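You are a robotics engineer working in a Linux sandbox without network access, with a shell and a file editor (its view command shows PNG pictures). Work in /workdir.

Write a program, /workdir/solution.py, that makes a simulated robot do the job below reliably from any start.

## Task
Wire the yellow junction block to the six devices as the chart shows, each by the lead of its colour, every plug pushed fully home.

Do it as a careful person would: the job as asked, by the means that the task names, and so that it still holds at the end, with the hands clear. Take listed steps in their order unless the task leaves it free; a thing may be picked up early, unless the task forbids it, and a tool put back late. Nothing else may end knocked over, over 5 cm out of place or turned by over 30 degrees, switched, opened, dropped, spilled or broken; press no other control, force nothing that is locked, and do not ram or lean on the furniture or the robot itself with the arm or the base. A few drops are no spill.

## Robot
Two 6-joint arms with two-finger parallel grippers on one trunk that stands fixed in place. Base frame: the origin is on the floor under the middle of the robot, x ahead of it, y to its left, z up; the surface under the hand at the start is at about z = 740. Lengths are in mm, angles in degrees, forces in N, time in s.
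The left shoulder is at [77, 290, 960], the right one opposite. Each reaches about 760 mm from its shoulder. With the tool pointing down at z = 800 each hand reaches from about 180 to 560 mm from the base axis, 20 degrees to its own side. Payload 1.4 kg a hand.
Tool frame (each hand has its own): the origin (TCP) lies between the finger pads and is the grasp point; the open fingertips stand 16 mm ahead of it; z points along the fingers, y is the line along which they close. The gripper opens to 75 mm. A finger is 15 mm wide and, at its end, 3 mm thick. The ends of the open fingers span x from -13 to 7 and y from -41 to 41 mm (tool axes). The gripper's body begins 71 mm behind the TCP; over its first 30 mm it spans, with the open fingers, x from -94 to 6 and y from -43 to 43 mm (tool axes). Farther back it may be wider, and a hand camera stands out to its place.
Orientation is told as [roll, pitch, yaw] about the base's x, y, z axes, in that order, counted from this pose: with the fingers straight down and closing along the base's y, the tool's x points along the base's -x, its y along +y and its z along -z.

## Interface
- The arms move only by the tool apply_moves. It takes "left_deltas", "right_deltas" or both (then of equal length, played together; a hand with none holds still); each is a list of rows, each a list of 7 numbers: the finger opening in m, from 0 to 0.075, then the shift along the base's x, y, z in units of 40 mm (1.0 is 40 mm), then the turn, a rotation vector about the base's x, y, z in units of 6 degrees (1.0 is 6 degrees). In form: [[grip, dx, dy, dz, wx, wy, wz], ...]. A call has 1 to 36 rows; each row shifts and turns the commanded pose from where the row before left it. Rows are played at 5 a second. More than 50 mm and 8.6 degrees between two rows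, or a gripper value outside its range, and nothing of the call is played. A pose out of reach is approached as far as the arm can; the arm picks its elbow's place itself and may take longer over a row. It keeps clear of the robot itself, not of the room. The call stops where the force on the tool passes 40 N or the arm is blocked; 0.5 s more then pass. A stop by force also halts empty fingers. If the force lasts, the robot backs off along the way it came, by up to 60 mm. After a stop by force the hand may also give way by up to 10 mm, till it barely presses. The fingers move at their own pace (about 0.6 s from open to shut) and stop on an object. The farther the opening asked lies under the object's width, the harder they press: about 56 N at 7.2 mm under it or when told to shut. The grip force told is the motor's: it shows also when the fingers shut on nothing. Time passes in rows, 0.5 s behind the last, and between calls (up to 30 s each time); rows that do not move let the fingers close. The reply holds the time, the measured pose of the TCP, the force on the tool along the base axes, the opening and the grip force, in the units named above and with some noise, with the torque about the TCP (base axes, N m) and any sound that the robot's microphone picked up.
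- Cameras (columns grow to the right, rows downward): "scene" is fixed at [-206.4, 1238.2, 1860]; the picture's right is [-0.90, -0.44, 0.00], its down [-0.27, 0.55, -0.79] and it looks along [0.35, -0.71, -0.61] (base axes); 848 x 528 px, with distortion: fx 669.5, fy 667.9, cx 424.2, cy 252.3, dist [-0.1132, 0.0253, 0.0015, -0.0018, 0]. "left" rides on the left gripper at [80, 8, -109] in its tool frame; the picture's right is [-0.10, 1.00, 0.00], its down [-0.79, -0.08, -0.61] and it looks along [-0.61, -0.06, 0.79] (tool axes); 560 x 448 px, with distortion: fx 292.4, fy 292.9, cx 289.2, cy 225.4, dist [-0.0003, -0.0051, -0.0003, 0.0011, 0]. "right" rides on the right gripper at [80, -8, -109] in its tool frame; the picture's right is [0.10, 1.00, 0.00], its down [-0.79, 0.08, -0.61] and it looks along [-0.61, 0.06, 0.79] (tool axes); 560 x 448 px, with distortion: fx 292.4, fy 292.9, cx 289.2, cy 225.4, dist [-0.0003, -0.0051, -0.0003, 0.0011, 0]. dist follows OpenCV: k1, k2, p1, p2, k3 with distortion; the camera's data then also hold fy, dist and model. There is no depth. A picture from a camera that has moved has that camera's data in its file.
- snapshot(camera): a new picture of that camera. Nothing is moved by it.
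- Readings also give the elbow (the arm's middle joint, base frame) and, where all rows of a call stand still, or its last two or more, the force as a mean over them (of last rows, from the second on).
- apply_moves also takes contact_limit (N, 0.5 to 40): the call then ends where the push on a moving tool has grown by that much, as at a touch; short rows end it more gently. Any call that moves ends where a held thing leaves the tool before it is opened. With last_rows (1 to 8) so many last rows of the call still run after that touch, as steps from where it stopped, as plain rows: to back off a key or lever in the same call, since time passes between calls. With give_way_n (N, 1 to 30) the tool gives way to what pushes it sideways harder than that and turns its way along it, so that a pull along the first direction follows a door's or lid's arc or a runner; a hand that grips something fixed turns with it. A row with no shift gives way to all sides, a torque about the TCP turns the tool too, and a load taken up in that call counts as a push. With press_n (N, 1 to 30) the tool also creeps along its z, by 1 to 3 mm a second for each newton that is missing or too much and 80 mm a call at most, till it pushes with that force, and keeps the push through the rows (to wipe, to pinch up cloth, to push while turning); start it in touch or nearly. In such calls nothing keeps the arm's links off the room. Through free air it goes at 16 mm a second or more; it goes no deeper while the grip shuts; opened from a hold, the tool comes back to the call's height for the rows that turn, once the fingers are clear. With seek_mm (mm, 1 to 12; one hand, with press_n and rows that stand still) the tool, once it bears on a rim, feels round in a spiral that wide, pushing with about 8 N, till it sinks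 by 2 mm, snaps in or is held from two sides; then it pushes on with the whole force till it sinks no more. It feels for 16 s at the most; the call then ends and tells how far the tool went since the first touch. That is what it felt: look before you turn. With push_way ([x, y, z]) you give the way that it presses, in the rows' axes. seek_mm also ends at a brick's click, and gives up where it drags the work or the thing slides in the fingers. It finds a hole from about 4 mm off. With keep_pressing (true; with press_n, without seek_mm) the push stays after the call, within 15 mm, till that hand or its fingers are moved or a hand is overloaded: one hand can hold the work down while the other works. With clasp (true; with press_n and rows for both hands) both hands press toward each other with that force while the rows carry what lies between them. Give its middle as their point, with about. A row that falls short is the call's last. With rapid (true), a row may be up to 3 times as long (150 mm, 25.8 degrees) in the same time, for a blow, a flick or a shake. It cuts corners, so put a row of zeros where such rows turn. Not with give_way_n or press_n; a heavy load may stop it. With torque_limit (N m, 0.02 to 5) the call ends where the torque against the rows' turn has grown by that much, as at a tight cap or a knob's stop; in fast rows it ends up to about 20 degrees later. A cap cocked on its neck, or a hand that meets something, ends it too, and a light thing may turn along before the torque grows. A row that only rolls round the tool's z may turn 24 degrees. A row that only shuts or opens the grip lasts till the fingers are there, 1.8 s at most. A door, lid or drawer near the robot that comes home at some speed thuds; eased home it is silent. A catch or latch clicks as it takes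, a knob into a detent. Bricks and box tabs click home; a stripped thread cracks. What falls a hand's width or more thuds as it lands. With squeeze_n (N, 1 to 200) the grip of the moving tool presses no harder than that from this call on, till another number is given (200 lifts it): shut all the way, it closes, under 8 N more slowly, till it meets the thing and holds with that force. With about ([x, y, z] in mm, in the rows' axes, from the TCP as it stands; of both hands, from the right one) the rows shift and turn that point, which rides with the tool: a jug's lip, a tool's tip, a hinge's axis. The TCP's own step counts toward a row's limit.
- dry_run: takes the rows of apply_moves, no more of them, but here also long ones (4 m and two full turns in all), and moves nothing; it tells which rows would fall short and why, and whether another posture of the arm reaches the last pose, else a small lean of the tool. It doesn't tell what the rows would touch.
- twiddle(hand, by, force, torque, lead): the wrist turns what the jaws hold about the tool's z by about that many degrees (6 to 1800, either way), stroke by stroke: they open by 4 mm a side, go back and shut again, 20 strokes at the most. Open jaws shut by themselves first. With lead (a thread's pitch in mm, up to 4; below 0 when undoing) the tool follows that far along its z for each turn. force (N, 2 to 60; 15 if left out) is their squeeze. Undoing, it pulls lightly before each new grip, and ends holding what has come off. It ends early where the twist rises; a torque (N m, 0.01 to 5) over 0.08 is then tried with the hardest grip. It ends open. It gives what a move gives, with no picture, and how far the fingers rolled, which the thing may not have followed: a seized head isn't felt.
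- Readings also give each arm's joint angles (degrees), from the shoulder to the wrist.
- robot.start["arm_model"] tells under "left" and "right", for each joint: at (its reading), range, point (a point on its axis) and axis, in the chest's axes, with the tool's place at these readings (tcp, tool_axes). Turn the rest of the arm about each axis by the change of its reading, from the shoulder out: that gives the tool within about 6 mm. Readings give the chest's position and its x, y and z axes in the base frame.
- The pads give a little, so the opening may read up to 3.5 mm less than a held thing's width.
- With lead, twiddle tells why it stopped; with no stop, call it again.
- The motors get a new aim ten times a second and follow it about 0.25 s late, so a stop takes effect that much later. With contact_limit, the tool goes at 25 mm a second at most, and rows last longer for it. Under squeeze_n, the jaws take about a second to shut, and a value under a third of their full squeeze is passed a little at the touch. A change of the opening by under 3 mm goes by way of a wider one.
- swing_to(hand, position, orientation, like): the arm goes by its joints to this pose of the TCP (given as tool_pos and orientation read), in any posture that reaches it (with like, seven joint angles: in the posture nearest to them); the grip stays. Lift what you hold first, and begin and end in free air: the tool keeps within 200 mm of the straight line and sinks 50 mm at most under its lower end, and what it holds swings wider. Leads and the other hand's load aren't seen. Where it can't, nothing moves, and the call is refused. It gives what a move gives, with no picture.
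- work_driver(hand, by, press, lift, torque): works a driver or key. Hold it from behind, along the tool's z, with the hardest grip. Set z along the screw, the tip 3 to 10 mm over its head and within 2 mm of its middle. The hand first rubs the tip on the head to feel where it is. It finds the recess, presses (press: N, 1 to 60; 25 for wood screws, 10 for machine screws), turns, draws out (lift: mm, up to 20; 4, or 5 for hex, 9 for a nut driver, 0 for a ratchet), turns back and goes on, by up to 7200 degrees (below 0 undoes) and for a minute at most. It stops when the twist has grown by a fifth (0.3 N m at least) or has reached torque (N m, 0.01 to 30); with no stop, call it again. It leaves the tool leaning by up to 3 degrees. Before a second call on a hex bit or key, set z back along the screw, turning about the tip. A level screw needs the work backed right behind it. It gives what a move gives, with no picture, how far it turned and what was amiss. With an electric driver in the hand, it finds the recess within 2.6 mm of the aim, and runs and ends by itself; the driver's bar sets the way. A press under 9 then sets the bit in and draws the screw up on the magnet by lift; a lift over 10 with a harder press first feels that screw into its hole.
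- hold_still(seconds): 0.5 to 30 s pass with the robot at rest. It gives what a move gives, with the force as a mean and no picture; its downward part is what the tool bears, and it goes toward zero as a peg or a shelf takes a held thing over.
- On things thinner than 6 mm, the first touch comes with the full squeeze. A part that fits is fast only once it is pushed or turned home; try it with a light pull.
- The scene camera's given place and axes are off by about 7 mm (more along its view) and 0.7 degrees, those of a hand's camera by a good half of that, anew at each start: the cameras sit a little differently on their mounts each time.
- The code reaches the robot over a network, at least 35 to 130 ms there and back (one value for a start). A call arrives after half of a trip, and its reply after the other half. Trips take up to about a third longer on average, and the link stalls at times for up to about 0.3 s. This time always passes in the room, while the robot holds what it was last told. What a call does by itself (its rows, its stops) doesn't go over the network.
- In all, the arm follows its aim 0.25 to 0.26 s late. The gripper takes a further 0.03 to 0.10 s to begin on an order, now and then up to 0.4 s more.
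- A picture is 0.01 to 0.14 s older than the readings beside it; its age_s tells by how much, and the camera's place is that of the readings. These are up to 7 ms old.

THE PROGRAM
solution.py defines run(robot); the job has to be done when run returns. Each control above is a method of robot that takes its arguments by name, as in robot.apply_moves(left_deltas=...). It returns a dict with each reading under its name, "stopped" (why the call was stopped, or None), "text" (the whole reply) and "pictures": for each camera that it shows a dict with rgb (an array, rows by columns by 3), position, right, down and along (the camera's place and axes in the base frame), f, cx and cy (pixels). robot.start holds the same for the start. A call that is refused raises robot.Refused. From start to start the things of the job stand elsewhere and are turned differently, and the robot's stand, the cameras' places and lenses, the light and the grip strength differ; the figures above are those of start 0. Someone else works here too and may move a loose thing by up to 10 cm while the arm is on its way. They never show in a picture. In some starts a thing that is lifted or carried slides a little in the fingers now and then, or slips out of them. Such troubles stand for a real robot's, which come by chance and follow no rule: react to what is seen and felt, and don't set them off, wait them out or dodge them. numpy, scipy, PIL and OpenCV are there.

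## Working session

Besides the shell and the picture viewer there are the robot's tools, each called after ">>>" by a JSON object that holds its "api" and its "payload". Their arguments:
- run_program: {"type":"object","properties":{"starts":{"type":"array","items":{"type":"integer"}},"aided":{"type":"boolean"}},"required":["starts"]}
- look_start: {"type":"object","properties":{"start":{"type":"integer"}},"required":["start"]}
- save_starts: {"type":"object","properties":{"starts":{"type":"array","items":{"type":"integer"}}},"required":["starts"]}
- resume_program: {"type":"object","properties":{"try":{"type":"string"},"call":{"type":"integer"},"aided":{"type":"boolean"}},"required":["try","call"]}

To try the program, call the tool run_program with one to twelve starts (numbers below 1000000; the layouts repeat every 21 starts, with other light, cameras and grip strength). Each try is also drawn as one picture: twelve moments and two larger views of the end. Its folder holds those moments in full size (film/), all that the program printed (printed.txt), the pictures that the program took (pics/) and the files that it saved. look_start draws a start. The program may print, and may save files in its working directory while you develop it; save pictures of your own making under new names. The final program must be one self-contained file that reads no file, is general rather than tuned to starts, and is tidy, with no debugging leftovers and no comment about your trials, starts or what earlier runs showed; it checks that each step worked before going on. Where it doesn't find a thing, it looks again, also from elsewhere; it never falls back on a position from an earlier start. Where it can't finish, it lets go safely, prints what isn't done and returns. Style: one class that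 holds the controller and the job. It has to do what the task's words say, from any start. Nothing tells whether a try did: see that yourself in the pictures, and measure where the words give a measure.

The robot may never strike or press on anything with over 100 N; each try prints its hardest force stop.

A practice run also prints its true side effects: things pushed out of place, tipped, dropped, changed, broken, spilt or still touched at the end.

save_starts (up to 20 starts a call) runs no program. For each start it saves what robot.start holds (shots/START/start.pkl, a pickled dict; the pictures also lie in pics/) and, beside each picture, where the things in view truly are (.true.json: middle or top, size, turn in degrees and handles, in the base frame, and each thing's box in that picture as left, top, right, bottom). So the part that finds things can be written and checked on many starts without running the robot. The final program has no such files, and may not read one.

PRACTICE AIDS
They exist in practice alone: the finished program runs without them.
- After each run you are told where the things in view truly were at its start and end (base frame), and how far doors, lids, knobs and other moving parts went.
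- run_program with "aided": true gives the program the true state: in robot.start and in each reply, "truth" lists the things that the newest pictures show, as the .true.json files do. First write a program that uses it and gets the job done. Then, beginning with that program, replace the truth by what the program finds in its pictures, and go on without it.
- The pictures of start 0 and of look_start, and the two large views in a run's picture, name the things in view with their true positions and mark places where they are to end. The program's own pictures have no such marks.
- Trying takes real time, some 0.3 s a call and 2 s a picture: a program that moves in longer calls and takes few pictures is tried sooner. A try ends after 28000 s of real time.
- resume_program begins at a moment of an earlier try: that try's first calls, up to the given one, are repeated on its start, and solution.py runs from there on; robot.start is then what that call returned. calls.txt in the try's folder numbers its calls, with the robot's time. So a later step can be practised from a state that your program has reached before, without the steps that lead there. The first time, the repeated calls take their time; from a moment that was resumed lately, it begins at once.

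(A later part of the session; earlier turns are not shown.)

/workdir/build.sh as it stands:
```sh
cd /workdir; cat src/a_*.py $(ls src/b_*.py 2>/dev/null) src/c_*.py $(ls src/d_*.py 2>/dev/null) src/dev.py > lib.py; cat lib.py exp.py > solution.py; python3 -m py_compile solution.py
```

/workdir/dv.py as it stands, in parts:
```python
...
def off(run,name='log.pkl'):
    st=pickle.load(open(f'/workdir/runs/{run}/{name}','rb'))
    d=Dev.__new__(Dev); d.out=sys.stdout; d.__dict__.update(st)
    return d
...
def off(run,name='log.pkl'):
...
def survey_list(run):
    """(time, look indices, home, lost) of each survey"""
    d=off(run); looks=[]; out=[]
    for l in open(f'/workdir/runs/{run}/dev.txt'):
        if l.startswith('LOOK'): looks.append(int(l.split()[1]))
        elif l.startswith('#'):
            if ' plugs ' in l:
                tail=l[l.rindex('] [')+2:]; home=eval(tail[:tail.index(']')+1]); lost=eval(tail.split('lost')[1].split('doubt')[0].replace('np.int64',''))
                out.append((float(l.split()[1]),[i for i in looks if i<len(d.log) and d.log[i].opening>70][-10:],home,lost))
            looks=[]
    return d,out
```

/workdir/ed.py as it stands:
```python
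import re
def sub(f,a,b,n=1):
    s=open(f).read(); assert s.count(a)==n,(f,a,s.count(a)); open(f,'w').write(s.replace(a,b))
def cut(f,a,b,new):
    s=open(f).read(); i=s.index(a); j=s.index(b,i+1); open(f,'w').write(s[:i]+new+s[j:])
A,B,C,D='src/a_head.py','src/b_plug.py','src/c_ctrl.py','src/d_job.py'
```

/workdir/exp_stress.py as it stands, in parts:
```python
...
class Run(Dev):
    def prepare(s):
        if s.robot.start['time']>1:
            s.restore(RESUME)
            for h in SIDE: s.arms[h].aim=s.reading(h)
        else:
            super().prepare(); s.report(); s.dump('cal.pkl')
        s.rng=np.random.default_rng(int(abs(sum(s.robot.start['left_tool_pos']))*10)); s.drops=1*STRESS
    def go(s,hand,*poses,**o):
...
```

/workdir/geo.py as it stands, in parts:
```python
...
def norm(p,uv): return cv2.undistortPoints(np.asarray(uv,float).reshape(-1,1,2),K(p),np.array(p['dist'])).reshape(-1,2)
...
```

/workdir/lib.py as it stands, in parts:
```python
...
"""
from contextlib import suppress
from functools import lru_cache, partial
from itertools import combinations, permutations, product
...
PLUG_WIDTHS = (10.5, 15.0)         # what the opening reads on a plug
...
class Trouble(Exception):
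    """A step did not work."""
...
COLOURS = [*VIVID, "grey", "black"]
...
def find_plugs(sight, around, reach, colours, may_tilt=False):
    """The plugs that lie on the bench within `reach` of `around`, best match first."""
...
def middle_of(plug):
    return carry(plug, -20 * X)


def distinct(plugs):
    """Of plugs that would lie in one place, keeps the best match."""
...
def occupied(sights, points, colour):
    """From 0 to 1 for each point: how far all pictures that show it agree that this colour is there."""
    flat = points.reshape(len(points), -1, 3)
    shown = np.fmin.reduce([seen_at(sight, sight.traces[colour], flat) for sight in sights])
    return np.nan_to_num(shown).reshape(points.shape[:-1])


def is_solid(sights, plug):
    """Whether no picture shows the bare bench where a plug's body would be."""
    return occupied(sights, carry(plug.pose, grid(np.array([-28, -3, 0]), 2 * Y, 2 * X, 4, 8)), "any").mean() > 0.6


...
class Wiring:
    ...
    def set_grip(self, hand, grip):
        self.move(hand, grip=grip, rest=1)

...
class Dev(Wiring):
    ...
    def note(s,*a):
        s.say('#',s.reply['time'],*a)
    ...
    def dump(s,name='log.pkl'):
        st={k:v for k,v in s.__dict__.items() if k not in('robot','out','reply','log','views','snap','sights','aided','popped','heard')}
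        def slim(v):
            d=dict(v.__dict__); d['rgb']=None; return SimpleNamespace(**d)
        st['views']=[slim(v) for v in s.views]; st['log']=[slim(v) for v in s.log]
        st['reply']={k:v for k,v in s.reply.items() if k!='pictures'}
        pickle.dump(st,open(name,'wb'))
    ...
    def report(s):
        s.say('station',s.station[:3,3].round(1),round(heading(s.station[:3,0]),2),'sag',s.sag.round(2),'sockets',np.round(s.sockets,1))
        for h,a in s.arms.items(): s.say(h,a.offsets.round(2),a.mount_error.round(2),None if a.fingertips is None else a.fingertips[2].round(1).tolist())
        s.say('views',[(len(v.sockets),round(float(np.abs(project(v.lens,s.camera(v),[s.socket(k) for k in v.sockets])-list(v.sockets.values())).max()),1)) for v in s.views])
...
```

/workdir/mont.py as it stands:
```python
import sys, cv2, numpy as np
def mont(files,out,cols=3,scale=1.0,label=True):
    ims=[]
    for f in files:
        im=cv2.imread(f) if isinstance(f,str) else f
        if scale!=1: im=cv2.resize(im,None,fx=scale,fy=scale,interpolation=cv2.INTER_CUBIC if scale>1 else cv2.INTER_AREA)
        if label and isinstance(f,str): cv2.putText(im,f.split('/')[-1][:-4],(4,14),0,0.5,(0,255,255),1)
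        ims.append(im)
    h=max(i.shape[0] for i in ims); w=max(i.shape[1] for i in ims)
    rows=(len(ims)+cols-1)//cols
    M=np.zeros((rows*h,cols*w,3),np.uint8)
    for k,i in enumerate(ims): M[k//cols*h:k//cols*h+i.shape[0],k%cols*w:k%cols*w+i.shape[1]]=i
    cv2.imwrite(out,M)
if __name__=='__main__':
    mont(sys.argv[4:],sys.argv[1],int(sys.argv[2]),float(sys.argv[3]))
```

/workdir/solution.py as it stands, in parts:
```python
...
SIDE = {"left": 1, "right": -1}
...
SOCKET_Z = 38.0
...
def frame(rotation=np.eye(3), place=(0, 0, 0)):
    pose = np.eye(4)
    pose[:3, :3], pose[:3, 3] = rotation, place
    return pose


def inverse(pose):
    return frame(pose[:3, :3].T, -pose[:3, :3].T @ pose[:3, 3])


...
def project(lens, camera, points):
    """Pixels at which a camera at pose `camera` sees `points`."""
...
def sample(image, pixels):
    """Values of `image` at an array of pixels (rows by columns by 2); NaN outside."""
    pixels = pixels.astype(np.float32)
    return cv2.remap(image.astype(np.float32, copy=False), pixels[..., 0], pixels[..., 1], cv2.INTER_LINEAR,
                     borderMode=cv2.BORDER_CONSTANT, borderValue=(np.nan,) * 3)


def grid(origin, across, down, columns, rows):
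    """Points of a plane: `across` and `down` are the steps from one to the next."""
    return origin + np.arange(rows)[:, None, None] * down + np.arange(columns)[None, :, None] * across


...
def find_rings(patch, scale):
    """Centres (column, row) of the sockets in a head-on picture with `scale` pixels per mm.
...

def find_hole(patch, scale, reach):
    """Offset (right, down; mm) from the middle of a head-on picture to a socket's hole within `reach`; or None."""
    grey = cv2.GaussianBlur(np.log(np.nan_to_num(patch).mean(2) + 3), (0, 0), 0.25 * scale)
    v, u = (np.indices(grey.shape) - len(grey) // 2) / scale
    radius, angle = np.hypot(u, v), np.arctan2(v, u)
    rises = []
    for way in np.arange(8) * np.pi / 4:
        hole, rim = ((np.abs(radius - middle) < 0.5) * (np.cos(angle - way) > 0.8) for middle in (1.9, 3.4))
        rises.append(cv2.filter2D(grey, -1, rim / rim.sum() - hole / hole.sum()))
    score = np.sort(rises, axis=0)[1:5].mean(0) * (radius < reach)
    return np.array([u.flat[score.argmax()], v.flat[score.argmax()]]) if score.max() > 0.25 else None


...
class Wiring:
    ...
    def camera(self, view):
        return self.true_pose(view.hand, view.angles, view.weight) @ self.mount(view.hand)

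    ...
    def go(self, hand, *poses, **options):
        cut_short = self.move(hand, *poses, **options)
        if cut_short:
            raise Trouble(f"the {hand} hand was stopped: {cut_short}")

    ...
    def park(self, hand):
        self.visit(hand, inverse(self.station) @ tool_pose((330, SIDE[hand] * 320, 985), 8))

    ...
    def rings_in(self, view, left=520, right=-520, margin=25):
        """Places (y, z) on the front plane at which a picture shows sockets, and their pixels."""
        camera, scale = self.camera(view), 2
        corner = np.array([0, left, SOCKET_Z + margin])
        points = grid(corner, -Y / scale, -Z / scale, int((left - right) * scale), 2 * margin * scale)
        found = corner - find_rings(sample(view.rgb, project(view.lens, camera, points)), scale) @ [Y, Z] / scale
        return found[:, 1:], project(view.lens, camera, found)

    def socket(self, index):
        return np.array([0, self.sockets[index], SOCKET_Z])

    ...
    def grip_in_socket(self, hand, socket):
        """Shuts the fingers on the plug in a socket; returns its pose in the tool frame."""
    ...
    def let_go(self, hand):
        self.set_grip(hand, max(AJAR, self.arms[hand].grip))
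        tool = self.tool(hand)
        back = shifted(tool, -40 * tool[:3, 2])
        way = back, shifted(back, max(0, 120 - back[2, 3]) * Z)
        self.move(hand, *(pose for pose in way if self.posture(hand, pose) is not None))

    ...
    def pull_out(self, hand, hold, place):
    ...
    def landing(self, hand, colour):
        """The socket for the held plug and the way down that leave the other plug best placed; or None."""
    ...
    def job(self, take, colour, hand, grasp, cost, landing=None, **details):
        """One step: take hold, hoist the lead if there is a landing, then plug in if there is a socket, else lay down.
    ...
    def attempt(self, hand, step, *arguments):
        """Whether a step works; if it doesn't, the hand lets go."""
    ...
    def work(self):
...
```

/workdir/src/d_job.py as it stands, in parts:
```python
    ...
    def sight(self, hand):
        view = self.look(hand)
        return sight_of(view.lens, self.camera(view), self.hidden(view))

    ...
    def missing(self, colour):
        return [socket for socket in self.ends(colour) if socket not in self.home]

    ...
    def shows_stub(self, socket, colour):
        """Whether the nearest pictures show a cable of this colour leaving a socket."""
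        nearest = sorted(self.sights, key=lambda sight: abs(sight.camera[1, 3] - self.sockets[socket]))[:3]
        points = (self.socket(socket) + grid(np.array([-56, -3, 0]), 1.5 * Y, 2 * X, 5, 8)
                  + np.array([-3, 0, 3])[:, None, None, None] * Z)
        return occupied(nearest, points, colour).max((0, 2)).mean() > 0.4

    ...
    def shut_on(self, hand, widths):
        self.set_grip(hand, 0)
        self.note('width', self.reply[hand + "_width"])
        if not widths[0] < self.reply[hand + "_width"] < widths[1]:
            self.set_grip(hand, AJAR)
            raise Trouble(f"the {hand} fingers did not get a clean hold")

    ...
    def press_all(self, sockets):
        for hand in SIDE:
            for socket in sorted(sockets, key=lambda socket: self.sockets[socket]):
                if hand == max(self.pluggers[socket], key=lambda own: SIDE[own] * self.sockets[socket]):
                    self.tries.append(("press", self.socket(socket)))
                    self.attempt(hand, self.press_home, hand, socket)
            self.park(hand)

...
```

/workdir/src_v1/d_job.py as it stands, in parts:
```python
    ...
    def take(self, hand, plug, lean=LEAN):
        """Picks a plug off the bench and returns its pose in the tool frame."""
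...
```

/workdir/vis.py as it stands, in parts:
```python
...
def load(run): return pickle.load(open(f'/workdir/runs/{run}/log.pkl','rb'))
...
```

View /workdir/tmp/m1.png

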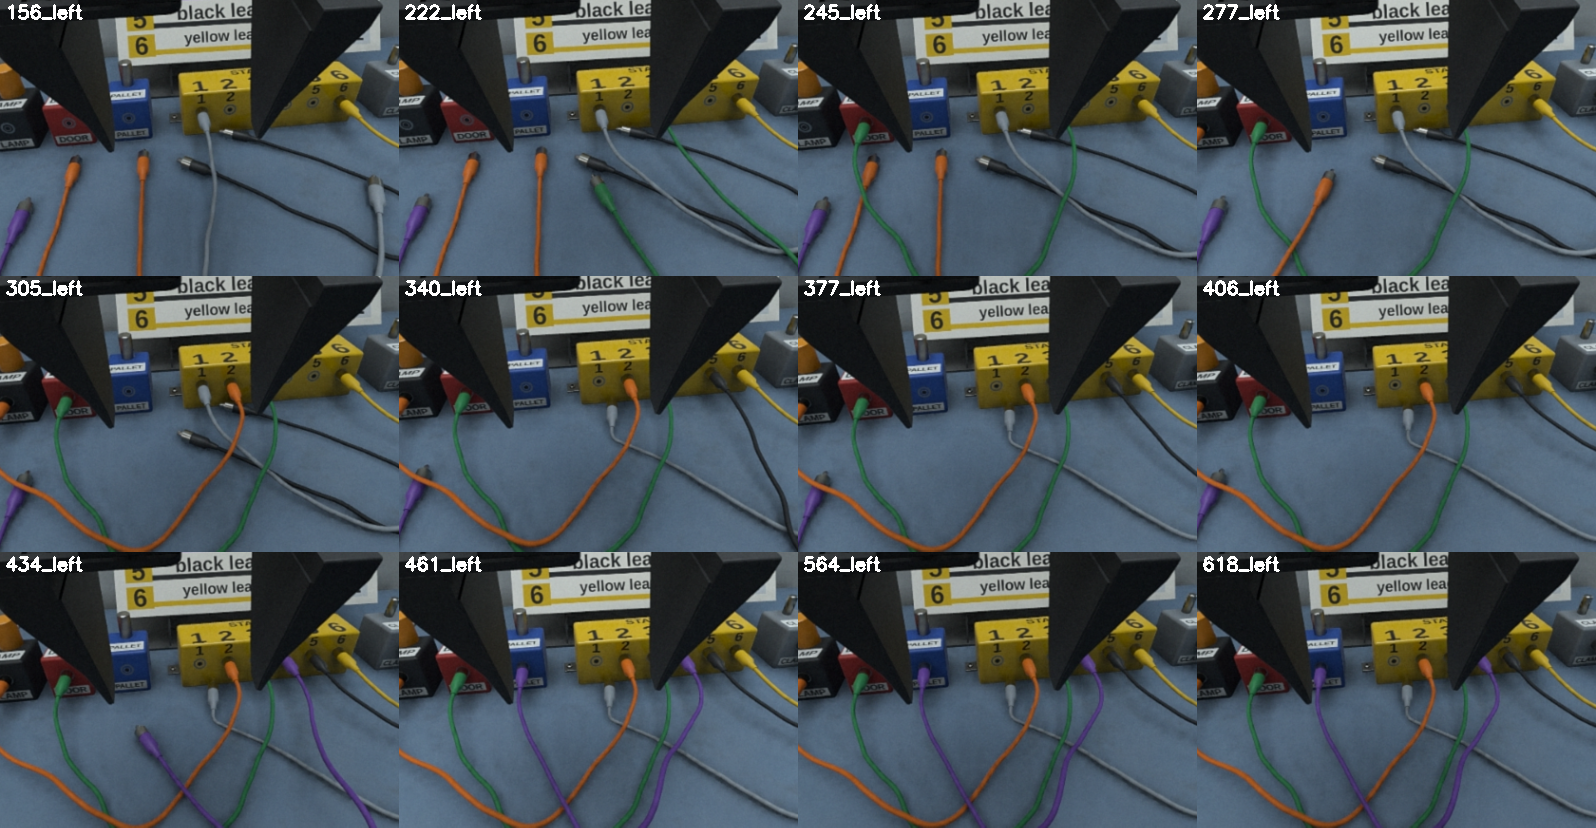

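```bash
cd /workdir && cat dv.py | head -70; grep -n "rings_in" -r src/; grep -n "def survey" -A42 src/d_job.py; grep -n "def shut_on" -A10 src/d_job.py; grep -n "def press_all" -A45 src/d_job.py
```

```text
import sys
exec(open('/workdir/lib.py').read())
from mont import mont
def off(run,name='log.pkl'):
    st=pickle.load(open(f'/workdir/runs/{run}/{name}','rb'))
    d=Dev.__new__(Dev); d.out=sys.stdout; d.__dict__.update(st)
    return d
def get(d,i):
    v=d.log[i]; v.rgb=v.lens['rgb'].astype(np.float32); return v
def upimg(v,lab=None,box=None,s=1,gamma=0.7):
    im=(np.clip((v.lens['rgb'][::-1,::-1,::-1]/255.)**gamma*1.1,0,1)*255).astype(np.uint8)
    if box: im=im[box[1]:box[3],box[0]:box[2]]
    im=cv2.resize(im,None,fx=s,fy=s,interpolation=cv2.INTER_CUBIC)
    if lab is not None: cv2.putText(im,str(lab),(4,18),0,0.6,(0,255,255),2)
    return im
def sight(d,v):
    return sight_of(v.lens,d.camera(v),hand_mask(v.lens,d.mount(v.hand),v.opening))
def draw(S,plugs,s=1.0,box=None,lab=None,gamma=.7):
    im=(np.clip((S.lens['rgb'][...,::-1]/255.)**gamma*1.1,0,1)*255).astype(np.uint8)
    H,W=im.shape[:2]
    im=cv2.resize(im,None,fx=s,fy=s,interpolation=cv2.INTER_CUBIC); txt=[]
    def cont(m,c):
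        m=cv2.resize(m.astype(np.float32),None,fx=s,fy=s)>.5
        cv2.drawContours(im,cv2.findContours(m.astype(np.uint8),cv2.RETR_LIST,cv2.CHAIN_APPROX_NONE)[0],-1,c,1)
    cont(S.hidden,(255,255,0))
    for p in plugs:
        pose=getattr(p,'pose',p)
        c,m=silhouette(SimpleNamespace(eye=S.camera[:3,3],focal=S.lens['f'],rays=S.rays.reshape(-1,3)),pose)
        cont(m.reshape(H,W),(255,255,255)); cont(c.reshape(H,W),(0,0,255))
        if hasattr(p,'match'): txt.append((f'{p.colour[:3]}{p.match:.2f}',project(S.lens,S.camera,pose[:3,3])))
    im=np.ascontiguousarray(im[::-1,::-1])
    for t,q in txt: cv2.putText(im,t,(int((W-q[0])*s)-20,int((H-q[1])*s)-12),0,.4,(0,255,255),1)
    if box: im=np.ascontiguousarray(im[int(box[1]*s):int(box[3]*s),int(box[0]*s):int(box[2]*s)])
    if lab is not None: cv2.putText(im,str(lab),(4,18),0,0.5,(0,255,255),1)
    return im
def mosaic(d,views,s=0.6,z=7.,lab=None):
    pts=grid(np.array([20,480,z]),-Y/s,-X/s,int(920*s),int(320*s)); acc=0; ws=1e-9
    for v in views:
        v.rgb=v.lens['rgb'].astype(np.float32); cam=d.camera(v); px=project(v.lens,cam,pts)
        im=sample(v.rgb,px); m=sample((~hand_mask(v.lens,d.mount(v.hand),v.opening)).astype(np.float32),px)
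        ok=np.nan_to_num(m)>.99; im=np.nan_to_num(im); im=im/np.median(im[ok],axis=0)*(105,125,150)
        w=ok*np.exp(-np.abs(pts[...,1]-cam[1,3])/6.)
        w=w/1e-30*1e-30; acc=acc+im*w[...,None]; ws=ws*0+ws+w if np.ndim(ws) else w+1e-300
    im=np.ascontiguousarray(np.clip(acc/ws[...,None],0,255).astype(np.uint8)[...,::-1])
    if lab: cv2.putText(im,lab,(4,im.shape[0]-6),0,0.5,(0,255,255),1)
    return im
def story(run,first=0,n=18,s=0.66,cols=3):
    import re
    d=off(run); L=open(f'/workdir/runs/{run}/dev.txt').read().split('\n'); looks=[]; ims=[]
    for l in L:
        if l.startswith('LOOK'): looks.append(int(l.split()[1]))
        if '== job' in l or '== end' in l:
            sv=[d.log[i] for i in looks[-4:] if d.log[i].opening>70 and d.camera(d.log[i])[2,3]>220][-4:]
            if len(ims)<first or len(ims)>=first+n: ims.append(None); continue
            ims.append(mosaic(d,sv,s,lab=f'{len(ims)} '+l[2:].replace('== job','').replace("'",'')[:56]))
    mont([i for i in ims if i is not None],'tmp/a.png',cols)
def surveys(run):
    d=off(run); looks=[]; out=[]
    for l in open(f'/workdir/runs/{run}/dev.txt'):
        if l.startswith('LOOK'): looks.append(int(l.split()[1]))
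        if '== job' in l or '== end' in l:
            out.append(([i for i in looks[-4:] if d.log[i].opening>70 and d.camera(d.log[i])[2,3]>220][-4:],l[2:].strip()))
    return d,out
def grasps(run):
    """(d, list of dicts) for each take_plug: survey looks, hover look, socket look, pushes"""
    d=off(run); out=[]; looks=[]; cur=None
    for l in open(f'/workdir/runs/{run}/dev.txt'):
        l=l.replace('np.float64','')
        if l.startswith('LOOK'):
            i=int(l.split()[1]); looks.append(i)
src/c_ctrl.py:175:    def rings_in(self, view, left=520, right=-520, margin=25):
src/c_ctrl.py:228:        places, pixels = self.rings_in(view, 200, -200, 80)
src/c_ctrl.py:240:            places, pixels = self.rings_in(view)
14:    def survey(self, thorough):
15-        """The loose plugs, seen from above. Also checks the filled sockets; both hands end parked."""
16-        self.sights = []
17-        places = [(-190, 130, 170, 18)] + thorough * [(-210, 90, 230, -3), (-210, 350, 230, -3), (-170, 340, 170, 18)]
18-        for hand in sorted(SIDE, key=lambda hand: self.tool(hand)[2, 3]):
19-            for x, y, z, lean in places:
20-                if self.visit(hand, tool_pose((x, SIDE[hand] * y, z), lean)):
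21-                    self.sights.append(self.sight(hand))
22-            self.park(hand)
23-        self.sights += [self.sight(hand) for hand in SIDE]
24-        self.home = {socket for socket in self.pushed if self.shows_stub(socket, "any")}
25-        unsure = [socket for socket in self.home if not self.shows_stub(socket, self.wanted[socket])]
26-        colours = [colour for colour in COLOURS if self.missing(colour) or set(unsure) & set(self.ends(colour))]
27-        found = distinct([plug for sight in self.sights
28-                          for plug in find_plugs(sight, (-170, sight.camera[1, 3]), 240, colours)
29-                          if plug.match > 0.75 and middle_of(plug.pose)[0] < -22 and is_solid(self.sights, plug)])
30-        for socket in unsure:
31-            colour = self.wanted[socket]
32-            if sum(plug.colour == colour and plug.match > 0.9 for plug in found) > len(self.missing(colour)):
33-                self.home.remove(socket)
34-        plugs = []
35-        for colour in colours:
36-            plugs += [plug for plug in found if plug.colour == colour][:len(self.missing(colour))]
37-        for plug in plugs:
38-            plug.obstruction = obstruction(self.sights, plug.pose, plug.colour)
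39-        return plugs
40-
41-    def shows_stub(self, socket, colour):
42-        """Whether the nearest pictures show a cable of this colour leaving a socket."""
43-        nearest = sorted(self.sights, key=lambda sight: abs(sight.camera[1, 3] - self.sockets[socket]))[:3]
44-        points = (self.socket(socket) + grid(np.array([-56, -3, 0]), 1.5 * Y, 2 * X, 5, 8)
45-                  + np.array([-3, 0, 3])[:, None, None, None] * Z)
46-        return occupied(nearest, points, colour).max((0, 2)).mean() > 0.4
47-
48-    def crowding(self, spots, colour):
49-        """How much lies on the bench about each spot, the lead of this colour aside."""
50-        corner, cell = np.array([-340.0, -460, 5]), 4
51-        points = grid(corner, cell * Y, cell * X, 240, 90)
52-        total, weight = 0.003, 0.01
53-        for sight in self.sights:
54-            others = np.clip(sight.solid - cv2.dilate(sight.shares[colour], np.ones((5, 5), np.uint8)), 0, 1)
55-            shown = seen_at(sight, np.where(sight.on_bench, others, np.nan), points)
56-            near = np.isfinite(shown) * np.exp(-np.abs(points[..., 1] - sight.camera[1, 3]) / 100)
130:    def shut_on(self, hand, widths):
131-        self.set_grip(hand, 0)
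132-        self.note('width', self.reply[hand + "_width"])
133-        if not widths[0] < self.reply[hand + "_width"] < widths[1]:
134-            self.set_grip(hand, AJAR)
135-            raise Trouble(f"the {hand} fingers did not get a clean hold")
136-
137-    def pinch(self, hand, grasp, lean, widths):
138-        """Sets the fingers on the bench about `grasp` and shuts them; returns its pose in the tool frame."""
139-        pose = grasp @ inverse(held(lean))
140-        self.go(hand, shifted(pose, 18 * Z), rest=2)
511:    def press_all(self, sockets):
512-        for hand in SIDE:
513-            for socket in sorted(sockets, key=lambda socket: self.sockets[socket]):
514-                if hand == max(self.pluggers[socket], key=lambda own: SIDE[own] * self.sockets[socket]):
515-                    self.tries.append(("press", self.socket(socket)))
516-                    self.attempt(hand, self.press_home, hand, socket)
517-            self.park(hand)
518-
519-    def wire(self):
520-        """Looks, does the best step, and looks again, until every plug is pressed home and seen in its socket."""
521-        thorough = False
522-        for _ in range(60):
523-            plugs = self.survey(thorough)
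524-            self.note('plugs', [(p.colour, middle_of(p.pose)[:2].round().tolist(), round(heading(p.pose[:3, 0])), round(p.match, 2), round(p.obstruction, 2)) for p in plugs], sorted(self.home), 'lost', self.pushed - self.home, 'doubt', self.home - self.firm)
525-            loose = len(self.wanted) - len(self.home)
526-            job = self.next_job(plugs)
527-            thorough = not thorough and loose > 0 and (job is None or job.rescue and len(plugs) < loose)
528-            if thorough:
529-                continue
530-            if job is None:
531-                unpressed = [k for k in self.home - self.firm if self.tried("press", self.socket(k)) < 4]
532-                if not unpressed:
533-                    break
534-                self.press_all(unpressed)
535-                continue
536-            self.note('== job', job.take.__name__[5:], job.colour, middle_of(job.grasp)[:2].round(), job.hand[0], job.socket, round(float(job.cost), 1), job.landing and job.landing.spot.round())
537-            worked = self.attempt(job.hand, self.carry_out, job)
538-            self.tries += [(("take", job.colour), middle_of(job.grasp))] * (job.rescue + (not worked))
539-        self.note('== end')
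540-
541-    def work(self):
542-        try:
543-            self.prepare()
544-            self.wire()
545-        except Trouble as trouble:
546-            print(f"Stopped: {trouble}.")
547-            for hand in SIDE:
548-                with suppress(Trouble):
549-                    self.let_go(hand)
550-                    self.park(hand)
551-        undone = [colour for colour in COLOURS if not self.wanted or set(self.ends(colour)) - (self.home & self.firm)]
552-        print(f"Not done: the {', '.join(undone)} lead(s)." if undone else "All six leads are plugged in.")
```

```bash
cd /workdir && cp -r src src_v5 && cat > e1.py <<'EOF'
from ed import *
cut(C,'    def rings_in(self, view','    def socket(self, index)','')
sub(C,'self.rings_in(view, 200, -200, 80)','rings_in(view.lens, self.camera(view), 200, -200, 80)')
sub(C,'self.rings_in(view)','rings_in(view.lens, self.camera(view))')
sub(A,'def find_hole(','''def rings_in(lens, camera, left=520, right=-520, margin=25):
    """Places (y, z) on the front plane at which a picture shows empty sockets, and their pixels."""
    corner, scale = np.array([0, left, SOCKET_Z + margin]), 2
    points = grid(corner, -Y / scale, -Z / scale, int((left - right) * scale), 2 * margin * scale)
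    found = corner - find_rings(sample(lens["rgb"], project(lens, camera, points)), scale) @ [Y, Z] / scale
    return found[:, 1:], project(lens, camera, found)


def find_hole(''')
EOF
python3 e1.py && cp exp_stress.py exp.py && sh build.sh && cp solution_final_v1.py solution.py && cat > t28.py <<'EOF'
from dv import *
import re,glob,ast
from multiprocessing import Pool
def one(run):
    d=off(run); looks=[]; out=[]
    for l in open(f'runs/{run}/dev.txt'):
        if l.startswith('LOOK'): looks.append(int(l.split()[1]))
        if l.startswith('#') and ' plugs [' in l:
            m=re.search(r'\] (\[[0-9, ]*\]) lost (set\(\)|\{.*?\})',l.replace('np.float64','').replace('np.int64',''))
            if not m: continue
            home=set(ast.literal_eval(m.group(1)))
            sv=[]
            for i in looks[::-1]:
                v=d.log[i]
                if v.opening>70 and d.camera(v)[2,3]>220 and len(sv)<10 and v.time>d.views[-1].time+12: sv.append(i)
                else: break
            looks=[]
            R=[rings_in(d.log[i].lens,d.camera(d.log[i]))[0] for i in sv]
            for k in range(12):
                ds=[np.linalg.norm(r-(d.sockets[k],SOCKET_Z),axis=1).min(initial=99) for r in R]
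                if ds: out.append((run,sv[int(np.argmin(ds))],k,round(d.sockets[k]),k in home,min(ds),len(sv)))
    return out
runs=[r.split('/')[1] for r in sorted(glob.glob('runs/0[12][0-9]_*/log.pkl')) if r.split('/')[1][:3] in ('016','019','020','021')]
with Pool(4) as p: O=sum(p.map(one,runs),[])
pickle.dump(O,open('tmp/rings.pkl','wb'))
print(len(runs),len(O))
for y in sorted({round(o[3]/8) for o in O}):
    E=[o[5] for o in O if round(o[3]/8)==y and not o[4]]; F=[o[5] for o in O if round(o[3]/8)==y and o[4]]
    print(y*8,'empty',len(E),'seen<3',np.mean(np.array(E)<3).round(2),'<5',np.mean(np.array(E)<5).round(2),'| filled',len(F),'seen<3',sum(f<3 for f in F),'<5',sum(f<5 for f in F),'<10',sum(f<10 for f in F))
print([o for o in O if o[4] and o[5]<6][:30])
EOF
time python3 t28.py
```

```text
26 5628
-344 empty 255 seen<3 1.0 <5 1.0 | filled 214 seen<3 1 <5 1 <10 2
-272 empty 107 seen<3 1.0 <5 1.0 | filled 250 seen<3 0 <5 0 <10 1
-264 empty 49 seen<3 0.96 <5 1.0 | filled 63 seen<3 0 <5 0 <10 0
-192 empty 278 seen<3 0.99 <5 0.99 | filled 191 seen<3 3 <5 3 <10 3
-96 empty 141 seen<3 1.0 <5 1.0 | filled 328 seen<3 0 <5 0 <10 0
-56 empty 240 seen<3 1.0 <5 1.0 | filled 229 seen<3 0 <5 0 <10 0
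-16 empty 179 seen<3 0.66 <5 0.96 | filled 290 seen<3 0 <5 0 <10 0
16 empty 276 seen<3 0.62 <5 0.92 | filled 193 seen<3 0 <5 0 <10 0
56 empty 158 seen<3 1.0 <5 1.0 | filled 311 seen<3 0 <5 0 <10 0
96 empty 274 seen<3 1.0 <5 1.0 | filled 195 seen<3 0 <5 0 <10 0
192 empty 192 seen<3 1.0 <5 1.0 | filled 277 seen<3 0 <5 0 <10 0
264 empty 106 seen<3 1.0 <5 1.0 | filled 78 seen<3 0 <5 0 <10 0
272 empty 202 seen<3 0.95 <5 1.0 | filled 83 seen<3 0 <5 0 <10 0
344 empty 180 seen<3 1.0 <5 1.0 | filled 289 seen<3 0 <5 0 <10 3
[('016_start118', 35, 9, -191, True, np.float64(0.5071359833348137), 4), ('016_start119', 89, 9, -191, True, np.float64(1.74203662125545), 4), ('020_start176', 100, 9, -191, True, np.float64(0.5892734058978985), 4), ('021_start207', 97, 10, -346, True, np.float64(2.6512100204993208), 4)]
real	2m58.032s
user	5m24.049s
sys	0m23.806s
```

```bash
cd /workdir && cat > t29.py <<'EOF'
from dv import *
O=pickle.load(open('tmp/rings.pkl','rb')); ims=[]
for o in O:
    if o[4] and o[5]<10:
        d=off(o[0]); v=d.log[o[1]]; s=4
        pts=grid(np.array([0,d.sockets[o[2]]+35,SOCKET_Z+30]),-Y/s,-Z/s,70*s,70*s)
        im=np.ascontiguousarray((np.clip((np.nan_to_num(sample(v.lens['rgb'],project(v.lens,d.camera(v),pts)))/255)**.7*1.1,0,1)*255).astype(np.uint8)[...,::-1])
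        cv2.putText(im,f'{o[0][:3]} {o[0][9:]} v{o[1]} y{o[3]} d{o[5]:.1f}',(3,16),0,.5,(0,255,255),1); ims.append(im)
mont(ims,'tmp/a.png',5)
EOF
python3 t29.py
```

```text
(no output)
```

View /workdir/tmp/a.png

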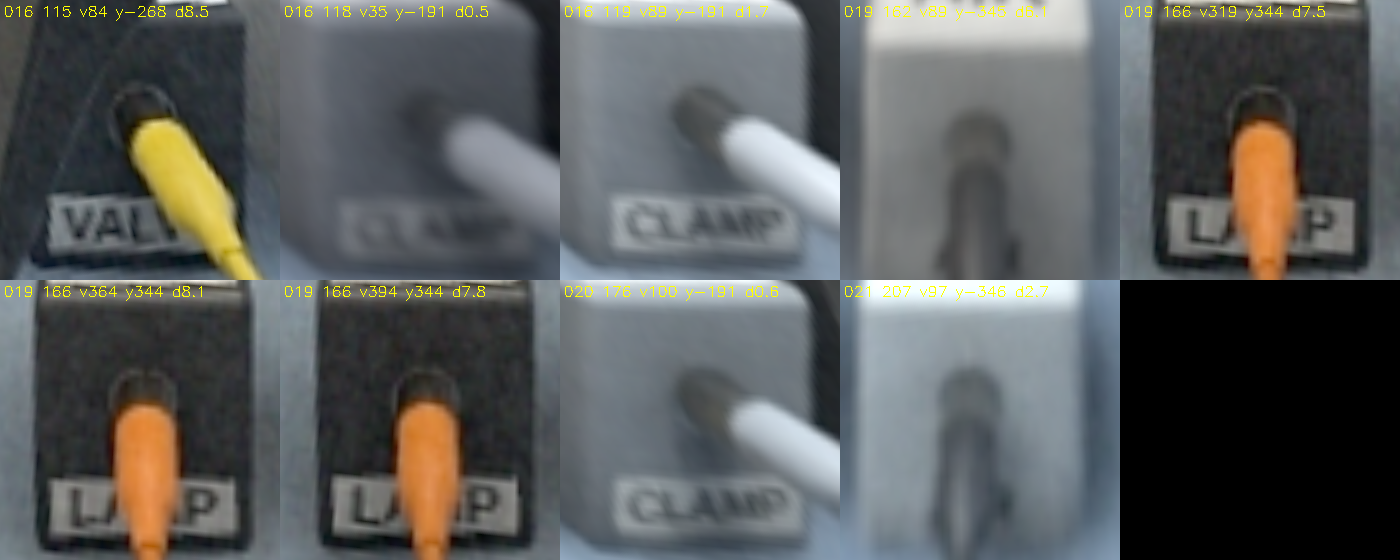

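```bash
cd /workdir && grep -c " plugs \[" runs/0{16,19,20,21}_*/dev.txt | awk -F: '{s+=$2} END {print s" surveys"}'; grep -o "^# [0-9.]* plugs\|lost {[^}]*}" runs/0{16,19,20,21}_*/dev.txt | grep lost | uniq -c; grep -n "shut_on" src/d_job.py; grep -n "self.pushed\|self.firm" src/*.py
```

```text
469 surveys
      1 runs/020_start176/dev.txt:lost {2}
      3 runs/020_start179/dev.txt:lost {2}
      1 runs/021_start203/dev.txt:lost {2}
130:    def shut_on(self, hand, widths):
151:        self.shut_on(hand, widths)
194:        self.shut_on(hand, PLUG_WIDTHS)
src/c_ctrl.py:24:        self.pushed = set()                              # sockets that a plug was pushed into
src/c_ctrl.py:26:        self.firm = set()                                # those pressed home since a lead was last handled
src/c_ctrl.py:95:            self.firm.clear()
src/d_job.py:24:        self.home = {socket for socket in self.pushed if self.shows_stub(socket, "any")}
src/d_job.py:200:        self.pushed.remove(job.source)
src/d_job.py:333:        self.pushed.add(socket)
src/d_job.py:335:            self.pushed.remove(socket)
src/d_job.py:352:            self.firm.add(socket)
src/d_job.py:488:        self.firm.clear()
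src/d_job.py:524:            self.note('plugs', [(p.colour, middle_of(p.pose)[:2].round().tolist(), round(heading(p.pose[:3, 0])), round(p.match, 2), round(p.obstruction, 2)) for p in plugs], sorted(self.home), 'lost', self.pushed - self.home, 'doubt', self.home - self.firm)
src/d_job.py:531:                unpressed = [k for k in self.home - self.firm if self.tried("press", self.socket(k)) < 4]
src/d_job.py:551:        undone = [colour for colour in COLOURS if not self.wanted or set(self.ends(colour)) - (self.home & self.firm)]
```

```bash
cd /workdir && for r in 020_start176 020_start179 021_start203; do echo == $r; grep -E "^#|pop" runs/$r/dev.txt | sed 's/np.float64//g' | grep -E "== job|lost \{|pop|TROUBLE|push home" | grep -B3 -A3 "lost {" | sed -E 's/plugs \[.*\] (\[[0-9, ]*\]) lost/plugs .. \1 lost/' | cut -c1-170; done
```

```text
== 020_start176
# 1005.2 == job plug green [-172. -300.] r 2 0.6 [-130.  109.]
# 1052.2 TROUBLE tilt error -8.5
# 1071.7 TROUBLE the right hand cannot reach [-37.  17.  56.]
# 1082.7 plugs .. [0, 1, 3, 4, 5, 6, 8, 9, 10, 11] lost {2} doubt {2}
# 1082.7 == job plug green [-125.  -59.] l 2 0.1 [-90. 249.]
# 1131.8 TROUBLE tilt error 11.1
# 1173.9 == job plug green [-101.  227.] l 7 -5.0 None
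== 020_start179
# 512.7 == job plug green [ -46. -364.] r 2 0.5 [-90. 159.]
# 564.2 TROUBLE tilt error -6.1
# 584.6 TROUBLE the right hand cannot reach [-24.  17.  54.]
# 595.2 plugs .. [1, 11] lost {2} doubt {2}
# 595.2 == job plug black [-135.  -50.] r 4 0.5 [ -90. -317.]
# 646.5 TROUBLE tilt error 9.0
# 685.7 plugs .. [1, 4, 11] lost {2} doubt {2}
# 685.7 == job plug black [ -93. -296.] r 10 -5.1 None
# 696.5 TROUBLE tilt error 13.5
# 758.0 plugs .. [1, 4, 10, 11] lost {2} doubt {2}
# 758.0 == job plug green [-91. 154.] l 2 0.5 [-90. 209.]
# 835.5 == job plug green [-96. 189.] l 6 -5.0 None
# 879.3 == job plug yellow [-101. -236.] r 5 0.3 [ -90. -275.]
== 021_start203
# 790.9 == job plug green [-110. -384.] r 2 0.4 [-90. 149.]
# 840.4 TROUBLE tilt error -11.2
# 859.6 TROUBLE the right hand cannot reach [-37.  19.  58.]
# 871.3 plugs .. [0, 1, 3, 4, 5, 6, 7, 9, 10, 11] lost {2} doubt {0, 1, 3, 4, 5, 6, 7, 9, 10, 11}
# 871.3 == job plug green [-118.  -36.] l 2 0.1 [-90. 249.]
# 955.6 == job plug green [-87. 252.] l 8 -5.1 None
# 1011.0 push home 2 -1.4 False
```

```bash
cd /workdir && cat > e2.py <<'EOF'
from ed import *
cut(D,'        self.home = {socket for socket in self.pushed','        plugs = []\n','''        self.home = {socket for socket in self.pushed if self.shows_stub(socket)}
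        colours = [colour for colour in COLOURS if self.missing(colour)]
        found = distinct([plug for sight in self.sights
                          for plug in find_plugs(sight, (-170, sight.camera[1, 3]), 240, colours)
                          if plug.match > 0.75 and middle_of(plug.pose)[0] < -22 and is_solid(self.sights, plug)])
''')
sub(D,'''    def shows_stub(self, socket, colour):
        """Whether the nearest pictures show a cable of this colour leaving a socket."""''','''    def shows_stub(self, socket):
        """Whether the nearest pictures show a cable leaving a socket."""''')
sub(D,'''        return occupied(nearest, points, colour).max((0, 2)).mean() > 0.4
''','''        return occupied(nearest, points, "any").max((0, 2)).mean() > 0.4

    def shows_hole(self, socket):
        """Whether a socket looks empty in one of the pictures. A plug's collar can look the same."""
        y = self.sockets[socket]
        rings = np.vstack([rings_in(sight.lens, sight.camera, y + 25, y - 25)[0] for sight in self.sights])
        return (np.linalg.norm(rings - (y, SOCKET_Z), axis=1) < 5).any()
''')
sub(D,'''    def shut_on(self, hand, widths):
        self.set_grip(hand, 0)
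''','''    def check_width(self, hand, widths):
''')
sub(D,'''        self.shut_on(hand, widths)
''','''        self.set_grip(hand, 0)
        self.check_width(hand, widths)
''')
sub(D,'''        self.shut_on(hand, PLUG_WIDTHS)
''','''        self.set_grip(hand, 0)
        if self.reply[hand + "_width"] < PLUG_WIDTHS[0]:
            self.pushed.remove(socket)
            raise Trouble(f"a {self.wanted[socket]} plug has come out of its socket")
        self.check_width(hand, PLUG_WIDTHS)
''')
sub(D,'''                    self.tries.append(("press", self.socket(socket)))
''','')
sub(D,'''        """Looks, does the best step, and looks again, until every plug is pressed home and seen in its socket."""
        thorough = False
        for _ in range(60):''','''        """Looks, does the best step, and looks again, until every plug is pressed home and seen in its socket.

        A wired socket that looks empty is pressed at once, for the fingers feel whether its plug is there.
        """
        thorough, presses = False, Counter()
        for _ in range(70):''')
cut(D,'''            if job is None:
                unpressed''','''            self.note('== job\'''','''            doubtful = [k for k in self.home if not presses[k] and self.shows_hole(k)]
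            self.note('holes', doubtful)
            if job is None:
                doubtful = [k for k in self.home - self.firm if presses[k] < 4]
            if doubtful:
                presses.update(doubtful)
                self.press_all(doubtful)
                continue
            if job is None:
                break
            presses.clear()
''')
sub(A,'from contextlib import suppress\n','from collections import Counter\nfrom contextlib import suppress\n')
EOF
python3 e2.py; grep -n "def wire" -A36 src/d_job.py
```

```text
523:    def wire(self):
524-        """Looks, does the best step, and looks again, until every plug is pressed home and seen in its socket.
525-
526-        A wired socket that looks empty is pressed at once, for the fingers feel whether its plug is there.
527-        """
528-        thorough, presses = False, Counter()
529-        for _ in range(70):
530-            plugs = self.survey(thorough)
531-            self.note('plugs', [(p.colour, middle_of(p.pose)[:2].round().tolist(), round(heading(p.pose[:3, 0])), round(p.match, 2), round(p.obstruction, 2)) for p in plugs], sorted(self.home), 'lost', self.pushed - self.home, 'doubt', self.home - self.firm)
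532-            loose = len(self.wanted) - len(self.home)
533-            job = self.next_job(plugs)
534-            thorough = not thorough and loose > 0 and (job is None or job.rescue and len(plugs) < loose)
535-            if thorough:
536-                continue
537-            doubtful = [k for k in self.home if not presses[k] and self.shows_hole(k)]
538-            self.note('holes', doubtful)
539-            if job is None:
540-                doubtful = [k for k in self.home - self.firm if presses[k] < 4]
541-            if doubtful:
542-                presses.update(doubtful)
543-                self.press_all(doubtful)
544-                continue
545-            if job is None:
546-                break
547-            presses.clear()
548-            self.note('== job', job.take.__name__[5:], job.colour, middle_of(job.grasp)[:2].round(), job.hand[0], job.socket, round(float(job.cost), 1), job.landing and job.landing.spot.round())
549-            worked = self.attempt(job.hand, self.carry_out, job)
550-            self.tries += [(("take", job.colour), middle_of(job.grasp))] * (job.rescue + (not worked))
551-        self.note('== end')
552-
553-    def work(self):
554-        try:
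555-            self.prepare()
556-            self.wire()
557-        except Trouble as trouble:
558-            print(f"Stopped: {trouble}.")
559-            for hand in SIDE:
```

```bash
cd /workdir && cat > e3.py <<'EOF'
from ed import *
cut(D,'''            doubtful = [k for k in self.home if not presses''','''        self.note('== end')''','''            due = ([k for k in self.home if presses[k] < 2 and self.shows_hole(k)]
                   or [k for k in self.home - self.firm if presses[k] < 4 and job is None])
            if due:
                self.note('== press', due)
                presses.update(due)
                self.press_all(due)
            elif job is None:
                break
            else:
                self.note('== job', job.take.__name__[5:], job.colour, middle_of(job.grasp)[:2].round(), job.hand[0], job.socket, round(float(job.cost), 1), job.landing and job.landing.spot.round())
                presses.clear()
                worked = self.attempt(job.hand, self.carry_out, job)
                self.tries += [(("take", job.colour), middle_of(job.grasp))] * (job.rescue + (not worked))
''')
EOF
python3 e3.py; cat > exp.py <<'EOF'
class Run(Dev):
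    def prepare(s):
        super().prepare(); s.report(); s.dump('cal.pkl')
        s.rng=np.random.default_rng(int(abs(sum(s.robot.start['left_tool_pos']))*10))
        s.when=int(s.rng.integers(6,13)); s.mode=int(s.rng.integers(0,3)); s.victim=None; s.count=0
    def shows_stub(s,k):
        return (s.mode>0 and k==s.victim) or super().shows_stub(k)
    def shows_hole(s,k):
        return not (s.mode>1 and k==s.victim) and super().shows_hole(k)
    def plug_in(s,hand,hold,socket):
        if socket==s.victim: s.victim=None
        return super().plug_in(hand,hold,socket)
    def carry_out(s,job):
        super().carry_out(job)
        s.count+=1
        if s.count==s.when:
            ks=[k for k in s.home if not s.missing(s.wanted[k])]
            k=int(s.rng.choice(ks)); h=max(s.pluggers[k],key=lambda own:SIDE[own]*s.sockets[k])
            if h!=job.hand: s.park(job.hand)
            s.note('TROUBLE pulled out',k,s.wanted[k],'mode',s.mode)
            hold=s.grip_in_socket(h,k); s.pull_out(h,hold,s.socket(k))
            s.go(h,frame(place=s.socket(k)+(-18,0,-6))@inverse(hold),step=8,rest=2)
            s.let_go(h); s.victim=k
def run(robot):
    d=Run(robot)
    try: d.work()
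    finally: d.dump()
EOF
python3 final.py && cp solution.py solution_final_v2.py && diff solution_final_v1.py solution_final_v2.py | head -150; sh build.sh
```

```text
undefined set()
unknown attrs set() lines 1501
6a7
> from collections import Counter
224a226,233
> def rings_in(lens, camera, left=520, right=-520, margin=25):
>     """Places (y, z) on the front plane at which a picture shows empty sockets, and their pixels."""
>     corner, scale = np.array([0, left, SOCKET_Z + margin]), 2
>     points = grid(corner, -Y / scale, -Z / scale, int((left - right) * scale), 2 * margin * scale)
>     found = corner - find_rings(sample(lens["rgb"], project(lens, camera, points)), scale) @ [Y, Z] / scale
>     return found[:, 1:], project(lens, camera, found)
> 
> 
786,793d794
<     def rings_in(self, view, left=520, right=-520, margin=25):
<         """Places (y, z) on the front plane at which a picture shows sockets, and their pixels."""
<         camera, scale = self.camera(view), 2
<         corner = np.array([0, left, SOCKET_Z + margin])
<         points = grid(corner, -Y / scale, -Z / scale, int((left - right) * scale), 2 * margin * scale)
<         found = corner - find_rings(sample(view.rgb, project(view.lens, camera, points)), scale) @ [Y, Z] / scale
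<         return found[:, 1:], project(view.lens, camera, found)
< 
839c840
<         places, pixels = self.rings_in(view, 200, -200, 80)
---
>         places, pixels = rings_in(view.lens, self.camera(view), 200, -200, 80)
851c852
<             places, pixels = self.rings_in(view)
---
>             places, pixels = rings_in(view.lens, self.camera(view))
973,975c974,975
<         self.home = {socket for socket in self.pushed if self.shows_stub(socket, "any")}
<         unsure = [socket for socket in self.home if not self.shows_stub(socket, self.wanted[socket])]
<         colours = [colour for colour in COLOURS if self.missing(colour) or set(unsure) & set(self.ends(colour))]
---
>         self.home = {socket for socket in self.pushed if self.shows_stub(socket)}
>         colours = [colour for colour in COLOURS if self.missing(colour)]
979,982d978
<         for socket in unsure:
<             colour = self.wanted[socket]
<             if sum(plug.colour == colour and plug.match > 0.9 for plug in found) > len(self.missing(colour)):
<                 self.home.remove(socket)
990,991c986,987
<     def shows_stub(self, socket, colour):
<         """Whether the nearest pictures show a cable of this colour leaving a socket."""
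---
>     def shows_stub(self, socket):
>         """Whether the nearest pictures show a cable leaving a socket."""
995c991,997
<         return occupied(nearest, points, colour).max((0, 2)).mean() > 0.4
---
>         return occupied(nearest, points, "any").max((0, 2)).mean() > 0.4
> 
>     def shows_hole(self, socket):
>         """Whether a socket looks empty in one of the pictures. A plug's collar can look the same."""
>         y = self.sockets[socket]
>         rings = np.vstack([rings_in(sight.lens, sight.camera, y + 25, y - 25)[0] for sight in self.sights])
>         return (np.linalg.norm(rings - (y, SOCKET_Z), axis=1) < 5).any()
1079,1080c1081
<     def shut_on(self, hand, widths):
<         self.set_grip(hand, 0)
---
>     def check_width(self, hand, widths):
1098c1099,1100
<         self.shut_on(hand, widths)
---
>         self.set_grip(hand, 0)
>         self.check_width(hand, widths)
1140c1142,1146
<         self.shut_on(hand, PLUG_WIDTHS)
---
>         self.set_grip(hand, 0)
>         if self.reply[hand + "_width"] < PLUG_WIDTHS[0]:
>             self.pushed.remove(socket)
>             raise Trouble(f"a {self.wanted[socket]} plug has come out of its socket")
>         self.check_width(hand, PLUG_WIDTHS)
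1452d1457
<                     self.tries.append(("press", self.socket(socket)))
1457,1459c1462,1467
<         """Looks, does the best step, and looks again, until every plug is pressed home and seen in its socket."""
<         thorough = False
<         for _ in range(60):
---
>         """Looks, does the best step, and looks again, until every plug is pressed home and seen in its socket.
> 
>         A wired socket that looks empty is pressed at once, for the fingers feel whether its plug is there.
>         """
>         thorough, presses = False, Counter()
>         for _ in range(70):
1466,1473c1474,1484
<             if job is None:
<                 unpressed = [k for k in self.home - self.firm if self.tried("press", self.socket(k)) < 4]
<                 if not unpressed:
<                     break
<                 self.press_all(unpressed)
<                 continue
<             worked = self.attempt(job.hand, self.carry_out, job)
<             self.tries += [(("take", job.colour), middle_of(job.grasp))] * (job.rescue + (not worked))
---
>             due = ([k for k in self.home if presses[k] < 2 and self.shows_hole(k)]
>                    or [k for k in self.home - self.firm if presses[k] < 4 and job is None])
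>             if due:
>                 presses.update(due)
>                 self.press_all(due)
>             elif job is None:
>                 break
>             else:
>                 presses.clear()
>                 worked = self.attempt(job.hand, self.carry_out, job)
>                 self.tries += [(("take", job.colour), middle_of(job.grasp))] * (job.rescue + (not worked))
```

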